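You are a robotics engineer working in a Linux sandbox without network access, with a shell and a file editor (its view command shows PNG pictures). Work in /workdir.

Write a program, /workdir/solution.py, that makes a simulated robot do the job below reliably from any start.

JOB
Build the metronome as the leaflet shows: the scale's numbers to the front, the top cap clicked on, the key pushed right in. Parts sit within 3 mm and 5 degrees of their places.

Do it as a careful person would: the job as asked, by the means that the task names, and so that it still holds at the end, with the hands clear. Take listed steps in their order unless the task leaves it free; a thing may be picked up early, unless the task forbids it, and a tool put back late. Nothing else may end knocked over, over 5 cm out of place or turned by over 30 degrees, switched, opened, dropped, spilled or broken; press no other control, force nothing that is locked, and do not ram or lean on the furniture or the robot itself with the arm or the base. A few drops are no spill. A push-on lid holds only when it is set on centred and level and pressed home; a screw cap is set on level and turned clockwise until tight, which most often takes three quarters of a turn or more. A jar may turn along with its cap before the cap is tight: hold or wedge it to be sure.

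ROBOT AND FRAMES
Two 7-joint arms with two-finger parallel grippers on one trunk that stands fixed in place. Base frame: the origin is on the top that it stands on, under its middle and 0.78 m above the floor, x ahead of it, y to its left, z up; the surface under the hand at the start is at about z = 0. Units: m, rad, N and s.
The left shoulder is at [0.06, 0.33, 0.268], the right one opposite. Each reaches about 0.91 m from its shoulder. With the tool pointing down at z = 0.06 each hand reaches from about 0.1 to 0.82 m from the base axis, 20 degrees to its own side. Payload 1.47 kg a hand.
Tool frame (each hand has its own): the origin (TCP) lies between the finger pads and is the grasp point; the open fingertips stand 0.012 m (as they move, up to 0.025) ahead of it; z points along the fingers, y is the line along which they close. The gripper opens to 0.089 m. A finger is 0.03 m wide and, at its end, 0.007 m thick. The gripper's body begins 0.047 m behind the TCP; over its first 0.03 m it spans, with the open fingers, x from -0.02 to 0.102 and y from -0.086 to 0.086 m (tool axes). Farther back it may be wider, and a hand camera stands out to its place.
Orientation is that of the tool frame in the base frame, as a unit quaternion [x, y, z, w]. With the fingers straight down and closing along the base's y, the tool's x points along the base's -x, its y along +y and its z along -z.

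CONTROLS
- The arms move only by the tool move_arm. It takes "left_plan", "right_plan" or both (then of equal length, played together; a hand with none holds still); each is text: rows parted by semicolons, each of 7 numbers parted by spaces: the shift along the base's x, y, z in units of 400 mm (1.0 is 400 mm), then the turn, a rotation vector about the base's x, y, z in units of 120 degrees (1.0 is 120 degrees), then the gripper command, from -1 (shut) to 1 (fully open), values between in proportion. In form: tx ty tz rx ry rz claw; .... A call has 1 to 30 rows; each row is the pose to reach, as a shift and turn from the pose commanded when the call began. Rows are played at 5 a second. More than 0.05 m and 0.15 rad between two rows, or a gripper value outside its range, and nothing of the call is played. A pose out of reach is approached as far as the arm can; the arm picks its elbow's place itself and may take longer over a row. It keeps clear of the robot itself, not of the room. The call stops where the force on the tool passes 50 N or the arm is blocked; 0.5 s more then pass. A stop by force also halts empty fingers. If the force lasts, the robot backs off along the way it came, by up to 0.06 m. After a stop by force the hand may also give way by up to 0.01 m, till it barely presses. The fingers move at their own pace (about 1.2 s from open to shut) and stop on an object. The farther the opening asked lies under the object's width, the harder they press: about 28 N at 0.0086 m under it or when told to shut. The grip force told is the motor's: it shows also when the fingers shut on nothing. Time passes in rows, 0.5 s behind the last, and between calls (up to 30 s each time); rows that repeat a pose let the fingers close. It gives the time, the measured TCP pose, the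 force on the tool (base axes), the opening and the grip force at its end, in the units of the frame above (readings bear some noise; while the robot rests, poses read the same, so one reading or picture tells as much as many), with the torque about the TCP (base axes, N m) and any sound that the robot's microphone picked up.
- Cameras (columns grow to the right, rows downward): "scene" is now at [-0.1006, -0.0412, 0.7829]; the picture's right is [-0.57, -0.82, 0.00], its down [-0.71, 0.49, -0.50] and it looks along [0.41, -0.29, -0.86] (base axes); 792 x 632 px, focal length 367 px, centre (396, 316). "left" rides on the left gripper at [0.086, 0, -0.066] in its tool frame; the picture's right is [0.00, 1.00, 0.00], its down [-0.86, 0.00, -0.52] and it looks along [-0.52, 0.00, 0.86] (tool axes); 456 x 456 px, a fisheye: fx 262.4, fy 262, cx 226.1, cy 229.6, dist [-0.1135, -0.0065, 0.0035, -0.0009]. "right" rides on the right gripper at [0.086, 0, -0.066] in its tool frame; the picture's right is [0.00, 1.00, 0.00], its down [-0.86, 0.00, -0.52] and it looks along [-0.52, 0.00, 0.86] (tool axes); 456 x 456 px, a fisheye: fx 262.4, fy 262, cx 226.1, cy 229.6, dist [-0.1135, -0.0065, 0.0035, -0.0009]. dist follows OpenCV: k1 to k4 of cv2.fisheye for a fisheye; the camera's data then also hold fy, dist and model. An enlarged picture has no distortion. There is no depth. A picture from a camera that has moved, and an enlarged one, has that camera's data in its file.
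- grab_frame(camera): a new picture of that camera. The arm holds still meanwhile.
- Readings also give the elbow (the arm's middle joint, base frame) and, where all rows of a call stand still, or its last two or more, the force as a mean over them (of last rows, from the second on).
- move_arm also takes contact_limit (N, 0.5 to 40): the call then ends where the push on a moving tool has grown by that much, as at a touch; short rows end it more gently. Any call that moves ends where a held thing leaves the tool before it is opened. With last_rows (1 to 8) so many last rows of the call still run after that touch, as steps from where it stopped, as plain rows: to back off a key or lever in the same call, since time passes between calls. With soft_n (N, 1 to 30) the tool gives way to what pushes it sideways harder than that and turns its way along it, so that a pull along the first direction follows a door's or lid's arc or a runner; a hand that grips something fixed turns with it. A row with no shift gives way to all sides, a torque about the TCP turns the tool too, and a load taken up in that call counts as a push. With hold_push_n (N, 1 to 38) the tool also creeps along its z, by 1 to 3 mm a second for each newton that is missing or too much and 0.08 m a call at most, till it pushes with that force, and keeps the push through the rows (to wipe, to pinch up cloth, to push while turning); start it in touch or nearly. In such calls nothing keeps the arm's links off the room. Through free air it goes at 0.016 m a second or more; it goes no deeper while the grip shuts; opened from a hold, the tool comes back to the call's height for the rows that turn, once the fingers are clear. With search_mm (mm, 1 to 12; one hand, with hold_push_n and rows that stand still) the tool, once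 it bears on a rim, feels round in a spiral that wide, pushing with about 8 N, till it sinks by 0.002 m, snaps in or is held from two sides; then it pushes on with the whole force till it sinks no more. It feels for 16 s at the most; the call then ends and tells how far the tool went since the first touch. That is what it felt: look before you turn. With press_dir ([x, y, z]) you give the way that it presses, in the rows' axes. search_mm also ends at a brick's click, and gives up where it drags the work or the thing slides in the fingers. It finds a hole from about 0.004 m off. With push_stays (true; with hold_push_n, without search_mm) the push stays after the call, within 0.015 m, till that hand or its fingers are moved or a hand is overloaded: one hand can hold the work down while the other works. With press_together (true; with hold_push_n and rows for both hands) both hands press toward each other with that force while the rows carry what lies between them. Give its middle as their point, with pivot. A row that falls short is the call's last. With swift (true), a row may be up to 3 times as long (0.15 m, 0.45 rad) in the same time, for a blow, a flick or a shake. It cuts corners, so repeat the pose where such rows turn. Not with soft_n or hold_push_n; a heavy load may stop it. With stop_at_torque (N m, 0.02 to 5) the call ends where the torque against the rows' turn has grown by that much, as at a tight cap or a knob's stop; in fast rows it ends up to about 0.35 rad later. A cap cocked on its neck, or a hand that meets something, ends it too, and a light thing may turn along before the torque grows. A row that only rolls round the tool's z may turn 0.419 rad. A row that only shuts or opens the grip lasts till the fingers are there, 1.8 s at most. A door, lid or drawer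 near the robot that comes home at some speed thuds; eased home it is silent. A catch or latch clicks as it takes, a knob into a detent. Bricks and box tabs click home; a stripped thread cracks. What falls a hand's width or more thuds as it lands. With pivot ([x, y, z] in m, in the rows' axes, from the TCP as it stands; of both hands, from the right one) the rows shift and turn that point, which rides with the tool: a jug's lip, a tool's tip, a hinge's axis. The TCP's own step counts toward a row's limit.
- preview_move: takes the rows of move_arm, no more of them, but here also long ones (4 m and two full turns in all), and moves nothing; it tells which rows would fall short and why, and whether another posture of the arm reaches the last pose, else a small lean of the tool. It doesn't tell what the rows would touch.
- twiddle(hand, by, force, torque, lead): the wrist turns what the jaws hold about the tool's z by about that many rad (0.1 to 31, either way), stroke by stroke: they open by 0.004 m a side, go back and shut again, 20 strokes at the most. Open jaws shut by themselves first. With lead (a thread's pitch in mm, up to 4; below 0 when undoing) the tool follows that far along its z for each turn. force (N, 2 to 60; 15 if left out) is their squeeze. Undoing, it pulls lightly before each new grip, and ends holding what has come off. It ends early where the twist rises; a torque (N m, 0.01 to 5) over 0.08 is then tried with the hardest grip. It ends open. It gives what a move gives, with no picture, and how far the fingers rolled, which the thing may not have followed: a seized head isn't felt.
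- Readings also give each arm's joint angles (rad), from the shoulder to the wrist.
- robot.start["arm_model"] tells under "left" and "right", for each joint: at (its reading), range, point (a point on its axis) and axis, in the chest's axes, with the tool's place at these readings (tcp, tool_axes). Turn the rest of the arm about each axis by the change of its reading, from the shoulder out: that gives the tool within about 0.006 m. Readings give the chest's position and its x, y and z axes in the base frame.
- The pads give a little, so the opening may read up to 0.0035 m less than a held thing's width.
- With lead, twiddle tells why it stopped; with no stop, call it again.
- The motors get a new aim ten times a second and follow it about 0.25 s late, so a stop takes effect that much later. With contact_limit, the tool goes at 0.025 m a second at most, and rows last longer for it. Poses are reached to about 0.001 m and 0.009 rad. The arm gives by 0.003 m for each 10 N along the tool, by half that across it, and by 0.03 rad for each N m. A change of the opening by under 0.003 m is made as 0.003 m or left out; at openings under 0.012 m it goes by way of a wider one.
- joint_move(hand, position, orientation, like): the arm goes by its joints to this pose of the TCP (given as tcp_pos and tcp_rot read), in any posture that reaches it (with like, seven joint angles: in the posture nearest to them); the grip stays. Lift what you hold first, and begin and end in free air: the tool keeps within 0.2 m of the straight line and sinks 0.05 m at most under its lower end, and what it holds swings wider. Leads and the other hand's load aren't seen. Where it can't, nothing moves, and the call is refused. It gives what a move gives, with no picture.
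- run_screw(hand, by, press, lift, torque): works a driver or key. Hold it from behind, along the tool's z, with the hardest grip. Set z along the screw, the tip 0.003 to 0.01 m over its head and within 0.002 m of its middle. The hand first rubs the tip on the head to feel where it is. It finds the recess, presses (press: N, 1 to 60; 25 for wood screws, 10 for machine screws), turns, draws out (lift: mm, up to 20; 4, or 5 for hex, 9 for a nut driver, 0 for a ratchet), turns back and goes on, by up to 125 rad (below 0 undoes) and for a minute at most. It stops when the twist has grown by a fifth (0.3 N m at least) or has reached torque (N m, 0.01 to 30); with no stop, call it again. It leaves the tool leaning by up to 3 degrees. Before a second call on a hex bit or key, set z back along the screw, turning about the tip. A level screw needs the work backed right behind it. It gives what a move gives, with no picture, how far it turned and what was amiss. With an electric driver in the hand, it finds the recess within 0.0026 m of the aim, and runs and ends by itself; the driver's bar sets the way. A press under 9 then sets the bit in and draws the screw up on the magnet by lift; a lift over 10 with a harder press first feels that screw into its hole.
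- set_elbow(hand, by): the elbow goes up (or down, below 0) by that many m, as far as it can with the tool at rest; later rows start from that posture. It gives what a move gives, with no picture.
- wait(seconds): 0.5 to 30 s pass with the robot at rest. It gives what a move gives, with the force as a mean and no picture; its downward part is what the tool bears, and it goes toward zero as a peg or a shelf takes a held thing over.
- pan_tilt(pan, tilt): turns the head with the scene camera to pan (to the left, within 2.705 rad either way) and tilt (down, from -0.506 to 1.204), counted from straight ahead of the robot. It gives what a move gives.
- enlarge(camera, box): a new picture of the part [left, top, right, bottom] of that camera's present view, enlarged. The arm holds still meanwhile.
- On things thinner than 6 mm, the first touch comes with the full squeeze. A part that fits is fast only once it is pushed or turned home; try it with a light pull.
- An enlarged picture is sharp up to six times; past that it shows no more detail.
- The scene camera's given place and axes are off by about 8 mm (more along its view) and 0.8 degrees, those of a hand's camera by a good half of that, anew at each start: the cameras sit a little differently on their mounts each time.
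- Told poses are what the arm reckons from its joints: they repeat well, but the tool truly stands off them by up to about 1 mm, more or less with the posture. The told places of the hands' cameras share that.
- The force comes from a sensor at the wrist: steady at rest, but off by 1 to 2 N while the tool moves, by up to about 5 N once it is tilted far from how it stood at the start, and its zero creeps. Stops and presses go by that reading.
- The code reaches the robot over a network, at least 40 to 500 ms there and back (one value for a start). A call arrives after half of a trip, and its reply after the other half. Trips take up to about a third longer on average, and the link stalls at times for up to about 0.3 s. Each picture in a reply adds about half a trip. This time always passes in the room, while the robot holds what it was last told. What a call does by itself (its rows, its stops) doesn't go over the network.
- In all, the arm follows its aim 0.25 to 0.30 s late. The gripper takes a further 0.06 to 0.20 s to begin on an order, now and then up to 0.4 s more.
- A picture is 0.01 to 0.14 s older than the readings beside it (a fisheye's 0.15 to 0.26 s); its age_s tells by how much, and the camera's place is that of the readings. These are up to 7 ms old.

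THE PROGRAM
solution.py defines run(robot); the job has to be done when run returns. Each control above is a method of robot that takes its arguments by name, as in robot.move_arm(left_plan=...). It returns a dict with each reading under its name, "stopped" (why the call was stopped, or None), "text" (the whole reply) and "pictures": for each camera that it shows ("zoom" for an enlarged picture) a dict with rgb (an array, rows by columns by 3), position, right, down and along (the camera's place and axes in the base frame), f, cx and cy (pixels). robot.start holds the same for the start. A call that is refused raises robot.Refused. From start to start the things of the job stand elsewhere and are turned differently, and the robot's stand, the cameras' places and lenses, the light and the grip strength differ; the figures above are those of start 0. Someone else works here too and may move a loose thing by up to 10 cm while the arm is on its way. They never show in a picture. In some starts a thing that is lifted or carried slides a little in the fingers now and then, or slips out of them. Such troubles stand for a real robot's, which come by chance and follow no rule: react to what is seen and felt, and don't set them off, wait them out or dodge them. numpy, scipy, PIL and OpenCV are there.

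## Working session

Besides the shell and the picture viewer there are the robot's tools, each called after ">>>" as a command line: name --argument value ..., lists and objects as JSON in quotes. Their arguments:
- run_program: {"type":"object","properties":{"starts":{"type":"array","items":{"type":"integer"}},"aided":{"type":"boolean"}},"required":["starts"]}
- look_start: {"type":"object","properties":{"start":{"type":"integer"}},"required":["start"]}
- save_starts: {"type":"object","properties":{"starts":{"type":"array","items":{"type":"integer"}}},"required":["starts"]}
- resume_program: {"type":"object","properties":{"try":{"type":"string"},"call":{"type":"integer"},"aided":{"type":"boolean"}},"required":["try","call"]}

Start 0 reads:
t: 0.0
left_tcp_pos: [0.3917, -0.0055, 0.4388]
left_tcp_rot: [0.0, 1.0, 0.0, 0.0]
left_force: [0.0, 0.0, 0.0]
left_wrist_torque: [0.0, 0.0, 0.0]
left_opening: 0.0889
left_grip_force: 0.0
left_joint angles: [0.756, 0.054, 0.038, 1.367, -0.003, 1.721, -2.349]
left_elbow: [0.108, 0.282, 0.5579]
right_tcp_pos: [0.0684, -0.7304, 0.2665]
right_tcp_rot: [-0.001, 1.0, 0.0, -0.001]
right_force: [0.0, 0.0, 0.0]
right_wrist_torque: [0.0, 0.0, 0.0]
right_opening: 0.0889
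right_grip_force: 0.1
right_joint angles: [-1.515, -0.255, -0.03, 2.194, -0.01, 1.201, 1.599]
right_elbow: [0.0569, -0.3072, 0.5648]
chest position: [0.0001, -0.0001, 0.2681]
chest axes: [[1.0, 0.0, 0.0], [0.0, 1.0, 0.0], [0.0, 0.0, 1.0]]
head pan, tilt: [-0.606, 1.042]
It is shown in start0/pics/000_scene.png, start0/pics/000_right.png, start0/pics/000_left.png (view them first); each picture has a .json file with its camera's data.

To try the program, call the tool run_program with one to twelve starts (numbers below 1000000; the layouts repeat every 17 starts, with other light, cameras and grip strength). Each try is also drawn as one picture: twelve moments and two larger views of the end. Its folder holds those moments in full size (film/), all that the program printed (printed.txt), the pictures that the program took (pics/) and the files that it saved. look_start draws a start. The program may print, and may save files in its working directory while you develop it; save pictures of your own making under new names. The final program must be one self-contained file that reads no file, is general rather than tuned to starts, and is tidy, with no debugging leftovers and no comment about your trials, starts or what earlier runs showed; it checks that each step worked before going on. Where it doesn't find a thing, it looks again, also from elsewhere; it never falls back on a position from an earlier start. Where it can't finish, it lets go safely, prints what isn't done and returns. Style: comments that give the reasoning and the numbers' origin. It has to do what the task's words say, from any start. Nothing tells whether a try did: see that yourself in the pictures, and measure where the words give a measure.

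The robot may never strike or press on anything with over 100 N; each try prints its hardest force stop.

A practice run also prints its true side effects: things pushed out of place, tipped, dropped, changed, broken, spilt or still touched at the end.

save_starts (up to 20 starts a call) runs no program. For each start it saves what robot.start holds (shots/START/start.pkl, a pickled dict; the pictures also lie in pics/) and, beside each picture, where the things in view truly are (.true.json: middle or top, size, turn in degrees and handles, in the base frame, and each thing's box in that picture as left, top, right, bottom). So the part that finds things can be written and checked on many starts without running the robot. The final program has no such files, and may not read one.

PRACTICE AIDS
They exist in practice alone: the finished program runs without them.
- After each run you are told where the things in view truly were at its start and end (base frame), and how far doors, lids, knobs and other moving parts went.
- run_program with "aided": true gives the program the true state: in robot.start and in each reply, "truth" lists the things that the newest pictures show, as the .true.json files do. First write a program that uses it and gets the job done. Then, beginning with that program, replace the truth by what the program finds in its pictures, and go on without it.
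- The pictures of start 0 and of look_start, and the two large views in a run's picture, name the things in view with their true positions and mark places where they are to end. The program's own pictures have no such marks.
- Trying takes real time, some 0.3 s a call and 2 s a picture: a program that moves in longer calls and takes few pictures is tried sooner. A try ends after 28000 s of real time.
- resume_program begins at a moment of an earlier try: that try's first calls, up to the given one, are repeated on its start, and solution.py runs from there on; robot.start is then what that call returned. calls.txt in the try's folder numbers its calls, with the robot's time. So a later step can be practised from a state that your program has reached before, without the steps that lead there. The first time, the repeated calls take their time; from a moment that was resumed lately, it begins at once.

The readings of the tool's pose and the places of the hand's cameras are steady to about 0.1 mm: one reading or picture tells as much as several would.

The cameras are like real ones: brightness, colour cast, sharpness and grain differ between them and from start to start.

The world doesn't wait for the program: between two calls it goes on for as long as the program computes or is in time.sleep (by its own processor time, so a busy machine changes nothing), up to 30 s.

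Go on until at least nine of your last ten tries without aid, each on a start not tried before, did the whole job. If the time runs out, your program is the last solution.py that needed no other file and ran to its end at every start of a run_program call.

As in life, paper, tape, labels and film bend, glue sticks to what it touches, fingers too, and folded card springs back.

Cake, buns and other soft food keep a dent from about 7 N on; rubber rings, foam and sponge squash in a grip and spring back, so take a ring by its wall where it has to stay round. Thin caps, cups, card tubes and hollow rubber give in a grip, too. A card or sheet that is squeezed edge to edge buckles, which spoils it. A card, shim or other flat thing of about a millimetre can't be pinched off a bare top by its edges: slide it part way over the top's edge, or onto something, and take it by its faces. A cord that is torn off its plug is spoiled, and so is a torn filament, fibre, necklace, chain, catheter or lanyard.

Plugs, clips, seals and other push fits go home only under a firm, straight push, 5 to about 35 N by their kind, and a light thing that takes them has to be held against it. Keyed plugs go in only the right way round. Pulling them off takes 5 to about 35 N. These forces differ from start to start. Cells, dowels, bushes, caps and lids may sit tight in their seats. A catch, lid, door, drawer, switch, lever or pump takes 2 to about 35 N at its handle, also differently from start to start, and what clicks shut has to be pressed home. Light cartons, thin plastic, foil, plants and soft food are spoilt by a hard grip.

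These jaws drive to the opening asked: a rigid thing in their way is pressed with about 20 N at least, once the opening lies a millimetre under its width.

```bash
cd /workdir; ls -laR . | head -50; cat start0/pics/*.json
```

```text
.:
total 16
drwxr-xr-x  4 agent agent 4096 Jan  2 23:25 .
drwxr-xr-x 22 root  root  4096 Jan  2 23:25 ..
drwxr-xr-x  2 agent agent 4096 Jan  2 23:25 pics
drwxr-xr-x  3 agent agent 4096 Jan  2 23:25 start0

./pics:
total 8
drwxr-xr-x 2 agent agent 4096 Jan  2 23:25 .
drwxr-xr-x 4 agent agent 4096 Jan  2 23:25 ..

./start0:
total 12
drwxr-xr-x 3 agent agent 4096 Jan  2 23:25 .
drwxr-xr-x 4 agent agent 4096 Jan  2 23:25 ..
drwxr-xr-x 2 agent agent 4096 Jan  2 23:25 pics

./start0/pics:
total 1352
drwxr-xr-x 2 agent agent   4096 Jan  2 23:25 .
drwxr-xr-x 3 agent agent   4096 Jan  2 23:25 ..
-rw-r--r-- 1 agent agent    276 Jan  1  1970 000_left.json
-rw-r--r-- 1 agent agent 304239 Jan  1  1970 000_left.png
-rw-r--r-- 1 agent agent    277 Jan  1  1970 000_right.json
-rw-r--r-- 1 agent agent 256250 Jan  1  1970 000_right.png
-rw-r--r-- 1 agent agent    200 Jan  1  1970 000_scene.json
-rw-r--r-- 1 agent agent 798404 Jan  1  1970 000_scene.png
{"position": [0.3045, -0.0054, 0.5056], "right": [0.0012, 1.0, -0.0004], "down": [0.8556, -0.0009, 0.5176], "along": [0.5176, -0.0009, -0.8556], "f": 262.4, "cx": 226.1, "cy": 229.6, "fy": 262.0, "dist": [-0.1135, -0.0065, 0.0035, -0.0009], "model": "fisheye", "age_s": 0.229}{"position": [-0.0179, -0.7296, 0.3325], "right": [-0.0003, 1.0, -0.0005], "down": [0.8569, 0.0005, 0.5155], "along": [0.5155, -0.0003, -0.8569], "f": 262.4, "cx": 226.1, "cy": 229.6, "fy": 262.0, "dist": [-0.1135, -0.0065, 0.0035, -0.0009], "model": "fisheye", "age_s": 0.175}{"position": [-0.1006, -0.0412, 0.7829], "right": [-0.5696, -0.822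, 0.0], "down": [-0.7098, 0.4918, -0.5043], "along": [0.4145, -0.2873, -0.8635], "f": 367.3, "cx": 396.0, "cy": 316.0, "age_s": 0.047}
```

View /workdir/start0/pics/000_scene.png

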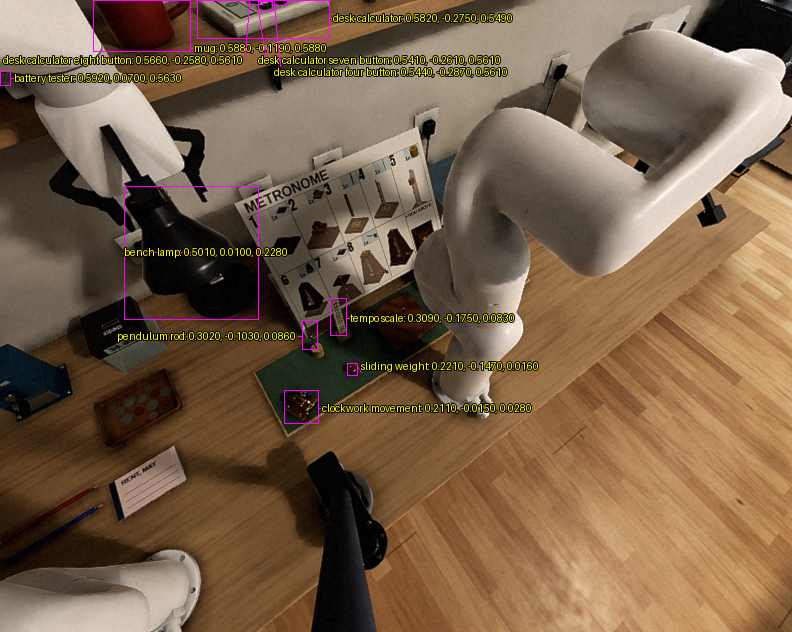

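View /workdir/start0/pics/000_right.png

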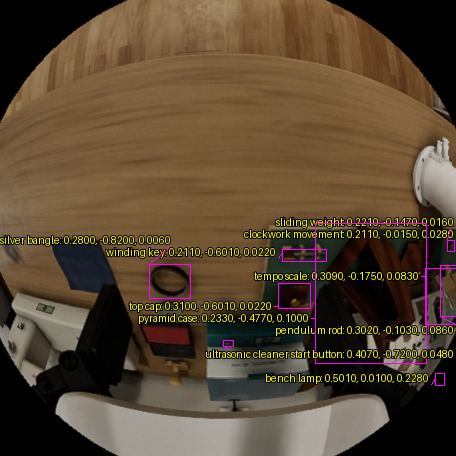

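View /workdir/start0/pics/000_left.png

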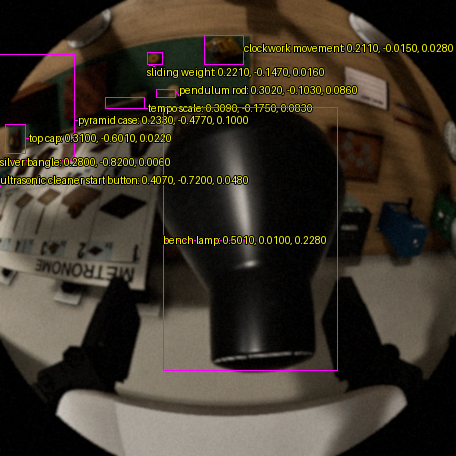

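>>> save_starts --starts '[0,1,2,3,4,5,6,7,8,9,10,11,12,13,14,15,16]'

```text
shots/0: start.pkl, pics/000_scene.true.json, pics/000_right.true.json, pics/000_left.true.json
shots/1: start.pkl, pics/000_scene.true.json, pics/000_right.true.json, pics/000_left.true.json
shots/2: start.pkl, pics/000_scene.true.json, pics/000_right.true.json, pics/000_left.true.json
shots/3: start.pkl, pics/000_scene.true.json, pics/000_right.true.json, pics/000_left.true.json
shots/4: start.pkl, pics/000_scene.true.json, pics/000_right.true.json, pics/000_left.true.json
shots/5: start.pkl, pics/000_scene.true.json, pics/000_right.true.json, pics/000_left.true.json
shots/6: start.pkl, pics/000_scene.true.json, pics/000_right.true.json, pics/000_left.true.json
shots/7: start.pkl, pics/000_scene.true.json, pics/000_right.true.json, pics/000_left.true.json
shots/8: start.pkl, pics/000_scene.true.json, pics/000_right.true.json, pics/000_left.true.json
shots/9: start.pkl, pics/000_scene.true.json, pics/000_right.true.json, pics/000_left.true.json
shots/10: start.pkl, pics/000_scene.true.json, pics/000_right.true.json, pics/000_left.true.json
shots/11: start.pkl, pics/000_scene.true.json, pics/000_right.true.json, pics/000_left.true.json
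shots/12: start.pkl, pics/000_scene.true.json, pics/000_right.true.json, pics/000_left.true.json
shots/13: start.pkl, pics/000_scene.true.json, pics/000_right.true.json, pics/000_left.true.json
shots/14: start.pkl, pics/000_scene.true.json, pics/000_right.true.json, pics/000_left.true.json
shots/15: start.pkl, pics/000_scene.true.json, pics/000_right.true.json, pics/000_left.true.json
shots/16: start.pkl, pics/000_scene.true.json, pics/000_right.true.json, pics/000_left.true.json
```

>>> look_start --start 1

```text
t: 0.0
left_tcp_pos: [0.3191, -0.0295, 0.4387]
left_tcp_rot: [-0.001, 1.0, -0.001, 0.0]
left_force: [0.0, 0.0, 0.0]
left_wrist_torque: [0.0, 0.0, 0.0]
left_opening: 0.0888
left_grip_force: 0.0
left_joint angles: [0.639, -0.052, 0.293, 1.487, 0.016, 1.703, -2.206]
left_elbow: [0.0791, 0.2971, 0.5631]
right_tcp_pos: [0.0679, -0.7305, 0.299]
right_tcp_rot: [0.0, 1.0, 0.0, 0.0]
right_force: [0.0, 0.0, 0.0]
right_wrist_torque: [0.0, 0.0, 0.0]
right_opening: 0.0888
right_grip_force: 0.0
right_joint angles: [-1.522, -0.265, -0.026, 2.112, -0.007, 1.295, 1.597]
right_elbow: [0.057, -0.304, 0.565]
chest position: [0.0, 0.0001, 0.268]
chest axes: [[1.0, 0.0, 0.0], [0.0, 1.0, 0.0], [0.0, 0.0, 1.0]]
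head pan, tilt: [-0.689, 1.044]
pictures: runs/002_start1/pics/000_scene.png, runs/002_start1/pics/000_right.png, runs/002_start1/pics/000_left.png
```

```bash
cd /workdir; cat shots/0/pics/000_scene.true.json; echo; cat shots/0/pics/000_right.true.json; echo; python3 -c "
import pickle
d=pickle.load(open('shots/0/start.pkl','rb'))
for k,v in d.items():
    if k!='pictures': print(k,v)
for k,v in d['pictures'].items(): print(k,{a:b for a,b in v.items() if a!='rgb'})
"; nproc; free -g; python3 -V; pip list 2>/dev/null
```

```text
{"time_s": 0.0, "things": [{"name": "clockwork movement", "centre": [0.211, -0.015, 0.028], "size": [0.048, 0.052, 0.04], "yaw": 26.0, "tilt": 0, "foot_top_z": [0.008, 0.048], "box": [284, 390, 318, 423]}, {"name": "tempo scale", "centre": [0.309, -0.175, 0.083], "size": [0.018, 0.004, 0.15], "yaw": -90.0, "tilt": 2, "foot_top_z": [0.008, 0.158], "box": [330, 298, 346, 335]}, {"name": "pendulum rod", "centre": [0.302, -0.103, 0.086], "size": [0.01, 0.01, 0.155], "yaw": -90.0, "tilt": 2, "foot_top_z": [0.008, 0.163], "box": [302, 320, 317, 349]}, {"name": "sliding weight", "centre": [0.221, -0.147, 0.016], "size": [0.021, 0.021, 0.016], "yaw": 131.0, "tilt": 0, "foot_top_z": [0.008, 0.024], "box": [347, 363, 357, 375]}, {"name": "pyramid case", "centre": [0.233, -0.477, 0.1], "size": [0.108, 0.108, 0.184], "yaw": -25.0, "tilt": 0, "foot_top_z": [0.008, 0.192]}, {"name": "winding key", "centre": [0.211, -0.601, 0.022], "size": [0.072, 0.005, 0.024], "yaw": -90.0, "tilt": 0, "foot_top_z": [0.01, 0.034]}, {"name": "top cap", "centre": [0.31, -0.601, 0.022], "size": [0.052, 0.053, 0.027], "yaw": 94.0, "tilt": 0, "foot_top_z": [0.008, 0.035]}, {"name": "battery tester", "centre": [0.592, 0.07, 0.563], "size": [0.09, 0.09, 0.028], "yaw": 7.0, "tilt":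 0, "foot_top_z": [0.549, 0.578], "box": [0, 71, 10, 85]}, {"name": "mug", "centre": [0.588, -0.119, 0.588], "size": [0.117, 0.078, 0.095], "yaw": -95.0, "tilt": 0, "foot_top_z": [0.54, 0.635], "handles": [[0.584, -0.17, 0.594]], "box": [93, 0, 190, 51]}, {"name": "desk calculator seven button", "centre": [0.541, -0.261, 0.561], "handles": [[0.541, -0.261, 0.564]], "moves": "slides", "axis": [0.0, 0.0, -1.0], "now": -0.0, "shut_open": [0.0, 0.003], "box": [258, 1, 272, 10]}, {"name": "desk calculator eight button", "centre": [0.566, -0.258, 0.561], "handles": [[0.566, -0.258, 0.564]], "moves": "slides", "axis": [0.0, 0.0, -1.0], "now": -0.0, "shut_open": [0.0, 0.003], "box": [249, 0, 262, 4]}, {"name": "desk calculator four button", "centre": [0.544, -0.287, 0.561], "handles": [[0.544, -0.287, 0.564]], "moves": "slides", "axis": [0.0, 0.0, -1.0], "now": -0.0, "shut_open": [0.0, 0.003], "box": [274, 0, 287, 5]}, {"name": "silver bangle", "centre": [0.28, -0.82, 0.006], "size": [0.068, 0.065, 0.012], "yaw": 0.0, "tilt": 0, "foot_top_z": [0.0, 0.012]}, {"name": "desk calculator", "centre": [0.582, -0.275, 0.549], "size": [0.115, 0.16, 0.018], "yaw": 7.0, "tilt": 0, "foot_top_z": [0.54, 0.558], "box": [197, 0, 329, 38]}, {"name": "bench lamp", "centre": [0.501, 0.01, 0.228], "size": [0.17, 0.374, 0.456], "yaw": -90.0, "tilt": 0, "foot_top_z": [0.0, 0.456], "box": [124, 186, 258, 319]}, {"name": "ultrasonic cleaner start button", "centre": [0.407, -0.72, 0.048], "handles": [[0.407, -0.72, 0.051]], "moves": "slides", "axis": [0.0, 0.0, -1.0], "now": -0.0, "shut_open": [0.0, 0.003]}]}
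{"time_s": 0.0, "things": [{"name": "clockwork movement", "centre": [0.211, -0.015, 0.028], "size": [0.048, 0.052, 0.04], "yaw": 26.0, "tilt": 0, "foot_top_z": [0.008, 0.048], "box": [461, 237, 472, 253]}, {"name": "tempo scale", "centre": [0.309, -0.175, 0.083], "size": [0.018, 0.004, 0.15], "yaw": -90.0, "tilt": 2, "foot_top_z": [0.008, 0.158], "box": [425, 268, 462, 324]}, {"name": "pendulum rod", "centre": [0.302, -0.103, 0.086], "size": [0.01, 0.01, 0.155], "yaw": -90.0, "tilt": 2, "foot_top_z": [0.008, 0.163], "box": [440, 265, 471, 316]}, {"name": "sliding weight", "centre": [0.221, -0.147, 0.016], "size": [0.021, 0.021, 0.016], "yaw": 131.0, "tilt": 0, "foot_top_z": [0.008, 0.024], "box": [447, 240, 454, 251]}, {"name": "pyramid case", "centre": [0.233, -0.477, 0.1], "size": [0.108, 0.108, 0.184], "yaw": -25.0, "tilt": 0, "foot_top_z": [0.008, 0.192], "box": [315, 223, 426, 363]}, {"name": "winding key", "centre": [0.211, -0.601, 0.022], "size": [0.072, 0.005, 0.024], "yaw": -90.0, "tilt": 0, "foot_top_z": [0.01, 0.034], "box": [282, 249, 326, 261]}, {"name": "top cap", "centre": [0.31, -0.601, 0.022], "size": [0.052, 0.053, 0.027], "yaw": 94.0, "tilt": 0, "foot_top_z": [0.008, 0.035], "box": [278, 283, 310, 308]}, {"name": "battery tester", "centre": [0.592, 0.07, 0.563], "size": [0.09, 0.09, 0.028], "yaw": 7.0, "tilt": 0, "foot_top_z": [0.549, 0.578]}, {"name": "mug", "centre": [0.588, -0.119, 0.588], "size": [0.117, 0.078, 0.095], "yaw": -95.0, "tilt": 0, "foot_top_z": [0.54, 0.635], "handles": [[0.584, -0.17, 0.594]]}, {"name": "desk calculator seven button", "centre": [0.541, -0.261, 0.561], "handles": [[0.541, -0.261, 0.564]], "moves": "slides", "axis": [0.0, 0.0, -1.0], "now": -0.0, "shut_open": [0.0, 0.003]}, {"name": "desk calculator eight button", "centre":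 [0.566, -0.258, 0.561], "handles": [[0.566, -0.258, 0.564]], "moves": "slides", "axis": [0.0, 0.0, -1.0], "now": -0.0, "shut_open": [0.0, 0.003]}, {"name": "desk calculator four button", "centre": [0.544, -0.287, 0.561], "handles": [[0.544, -0.287, 0.564]], "moves": "slides", "axis": [0.0, 0.0, -1.0], "now": -0.0, "shut_open": [0.0, 0.003]}, {"name": "silver bangle", "centre": [0.28, -0.82, 0.006], "size": [0.068, 0.065, 0.012], "yaw": 0.0, "tilt": 0, "foot_top_z": [0.0, 0.012], "box": [149, 264, 190, 298]}, {"name": "desk calculator", "centre": [0.582, -0.275, 0.549], "size": [0.115, 0.16, 0.018], "yaw": 7.0, "tilt": 0, "foot_top_z": [0.54, 0.558]}, {"name": "bench lamp", "centre": [0.501, 0.01, 0.228], "size": [0.17, 0.374, 0.456], "yaw": -90.0, "tilt": 0, "foot_top_z": [0.0, 0.456], "box": [435, 373, 444, 385]}, {"name": "ultrasonic cleaner start button", "centre": [0.407, -0.72, 0.048], "handles": [[0.407, -0.72, 0.051]], "moves": "slides", "axis": [0.0, 0.0, -1.0], "now": -0.0, "shut_open": [0.0, 0.003], "box": [223, 340, 233, 346]}]}
stopped None
text t: 0.0
left_tcp_pos: [0.3917, -0.0055, 0.4388]
left_tcp_rot: [0.0, 1.0, 0.0, 0.0]
left_force: [0.0, 0.0, 0.0]
left_wrist_torque: [0.0, 0.0, 0.0]
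left_opening: 0.0889
left_grip_force: 0.0
left_joint angles: [0.756, 0.054, 0.038, 1.367, -0.003, 1.721, -2.349]
left_elbow: [0.108, 0.282, 0.5579]
right_tcp_pos: [0.0684, -0.7304, 0.2665]
right_tcp_rot: [-0.001, 1.0, 0.0, -0.001]
right_force: [0.0, 0.0, 0.0]
right_wrist_torque: [0.0, 0.0, 0.0]
right_opening: 0.0889
right_grip_force: 0.1
right_joint angles: [-1.515, -0.255, -0.03, 2.194, -0.01, 1.201, 1.599]
right_elbow: [0.0569, -0.3072, 0.5648]
chest position: [0.0001, -0.0001, 0.2681]
chest axes: [[1.0, 0.0, 0.0], [0.0, 1.0, 0.0], [0.0, 0.0, 1.0]]
head pan, tilt: [-0.606, 1.042]
t 0.0
left_tcp_pos [0.3917, -0.0055, 0.4388]
left_tcp_rot [0.0, 1.0, 0.0, 0.0]
left_force [0.0, 0.0, 0.0]
left_wrist_torque [0.0, 0.0, 0.0]
left_opening 0.0889
left_grip_force 0.0
left_joint angles [0.756, 0.054, 0.038, 1.367, -0.003, 1.721, -2.349]
left_elbow [0.108, 0.282, 0.5579]
right_tcp_pos [0.0684, -0.7304, 0.2665]
right_tcp_rot [-0.001, 1.0, 0.0, -0.001]
right_force [0.0, 0.0, 0.0]
right_wrist_torque [0.0, 0.0, 0.0]
right_opening 0.0889
right_grip_force 0.1
right_joint angles [-1.515, -0.255, -0.03, 2.194, -0.01, 1.201, 1.599]
right_elbow [0.0569, -0.3072, 0.5648]
chest position [0.0001, -0.0001, 0.2681]
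chest axes [[1.0, 0.0, 0.0], [0.0, 1.0, 0.0], [0.0, 0.0, 1.0]]
head pan, tilt [-0.606, 1.042]
arm_model {'left': {'at': [0.75555, 0.0548, 0.03822, 1.36589, -0.00262, 1.72055, -2.34834], 'range': [[-3.05433, 3.05433], [-2.02458, 2.05949], [-3.05433, 3.05433], [-0.05236, 3.15905], [-3.05433, 3.05433], [-1.65806, 3.10669], [-3.05433, 3.05433]], 'point': [[0.06, 0.33, 0.0], [0.06, 0.33, 0.0], [0.0717, 0.319, 0.2926], [0.1084, 0.2816, 0.2897], [0.338, 0.0487, 0.4176], [0.338, 0.0487, 0.4176], [0.3914, -0.0055, 0.3206]], 'axis': [[0.0, 0.0, -1.0], [0.6857, 0.7279, 0.0], [-0.0399, 0.0375, -0.9985], [0.7129, 0.7013, -0.0021], [-0.6936, 0.7047, -0.1497], [0.7126, 0.7015, 0.0005], [-0.0008, 0.0, 1.0]], 'slides': [False, False, False, False, False, False, False], 'tcp': [0.3915, -0.0055, 0.1709], 'tool_axes': [[-1.0, 0.0, -0.0008], [0.0, 1.0, 0.0], [0.0008, 0.0, -1.0]]}, 'right': {'at': [-1.51547, -0.25447, -0.03002, 2.19475, -0.0103, 1.20166, 1.59942], 'range': [[-3.05433, 3.05433], [-2.02458, 2.05949], [-3.05433, 3.05433], [-0.05236, 3.15905], [-3.05433, 3.05433], [-1.65806, 3.10669], [-3.05433, 3.05433]], 'point': [[0.06, -0.33, 0.0], [0.06, -0.33, 0.0], [0.0559, -0.2564, 0.2836], [0.0572, -0.3071, 0.2968], [0.0667, -0.6544, 0.2454], [0.0667, -0.6544, 0.2454], [0.0688, -0.7303, 0.1483]], 'axis': [[0.0, 0.0, 1.0], [0.9985, 0.0553, 0.0], [-0.0139, 0.2514, 0.9678], [0.9996, 0.0263, 0.0075], [0.0273, -0.9321, -0.3612], [0.9995, 0.0301, -0.0021], [-0.0021, 0.0003, -1.0]], 'slides': [False, False, False, False, False, False, False], 'tcp': [0.0685, -0.7303, -0.0015], 'tool_axes': [[-1.0, -0.0015, 0.0021], [-0.0015, 1.0, 0.0003], [-0.0021, 0.0003, -1.0]]}}
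scene {'position': array([-0.1006, -0.0412,  0.7829]), 'right': array([-0.5696, -0.822 ,  0.    ]), 'down': array([-0.7098,  0.4918, -0.5043]), 'along': array([ 0.4145, -0.2873, -0.8635]), 'f': 367.3, 'cx': 396.0, 'cy': 316.0, 'age_s': 0.047}
right {'position': array([-0.0179, -0.7296,  0.3325]), 'right': array([-3.e-04,  1.e+00, -5.e-04]), 'down': array([8.569e-01, 5.000e-04, 5.155e-01]), 'along': array([ 5.155e-01, -3.000e-04, -8.569e-01]), 'f': 262.4, 'cx': 226.1, 'cy': 229.6, 'fy': 262.0, 'dist': array([-0.1135, -0.0065,  0.0035, -0.0009]), 'model': 'fisheye', 'age_s': 0.175}
left {'position': array([ 0.3045, -0.0054,  0.5056]), 'right': array([ 1.2e-03,  1.0e+00, -4.0e-04]), 'down': array([ 0.8556, -0.0009,  0.5176]), 'along': array([ 0.5176, -0.0009, -0.8556]), 'f': 262.4, 'cx': 226.1, 'cy': 229.6, 'fy': 262.0, 'dist': array([-0.1135, -0.0065,  0.0035, -0.0009]), 'model': 'fisheye', 'age_s': 0.229}
2
               total        used        free      shared  buff/cache   available
Mem:               3           0           3           0           0           3
Swap:              0           0           0
Python 3.13.15
```

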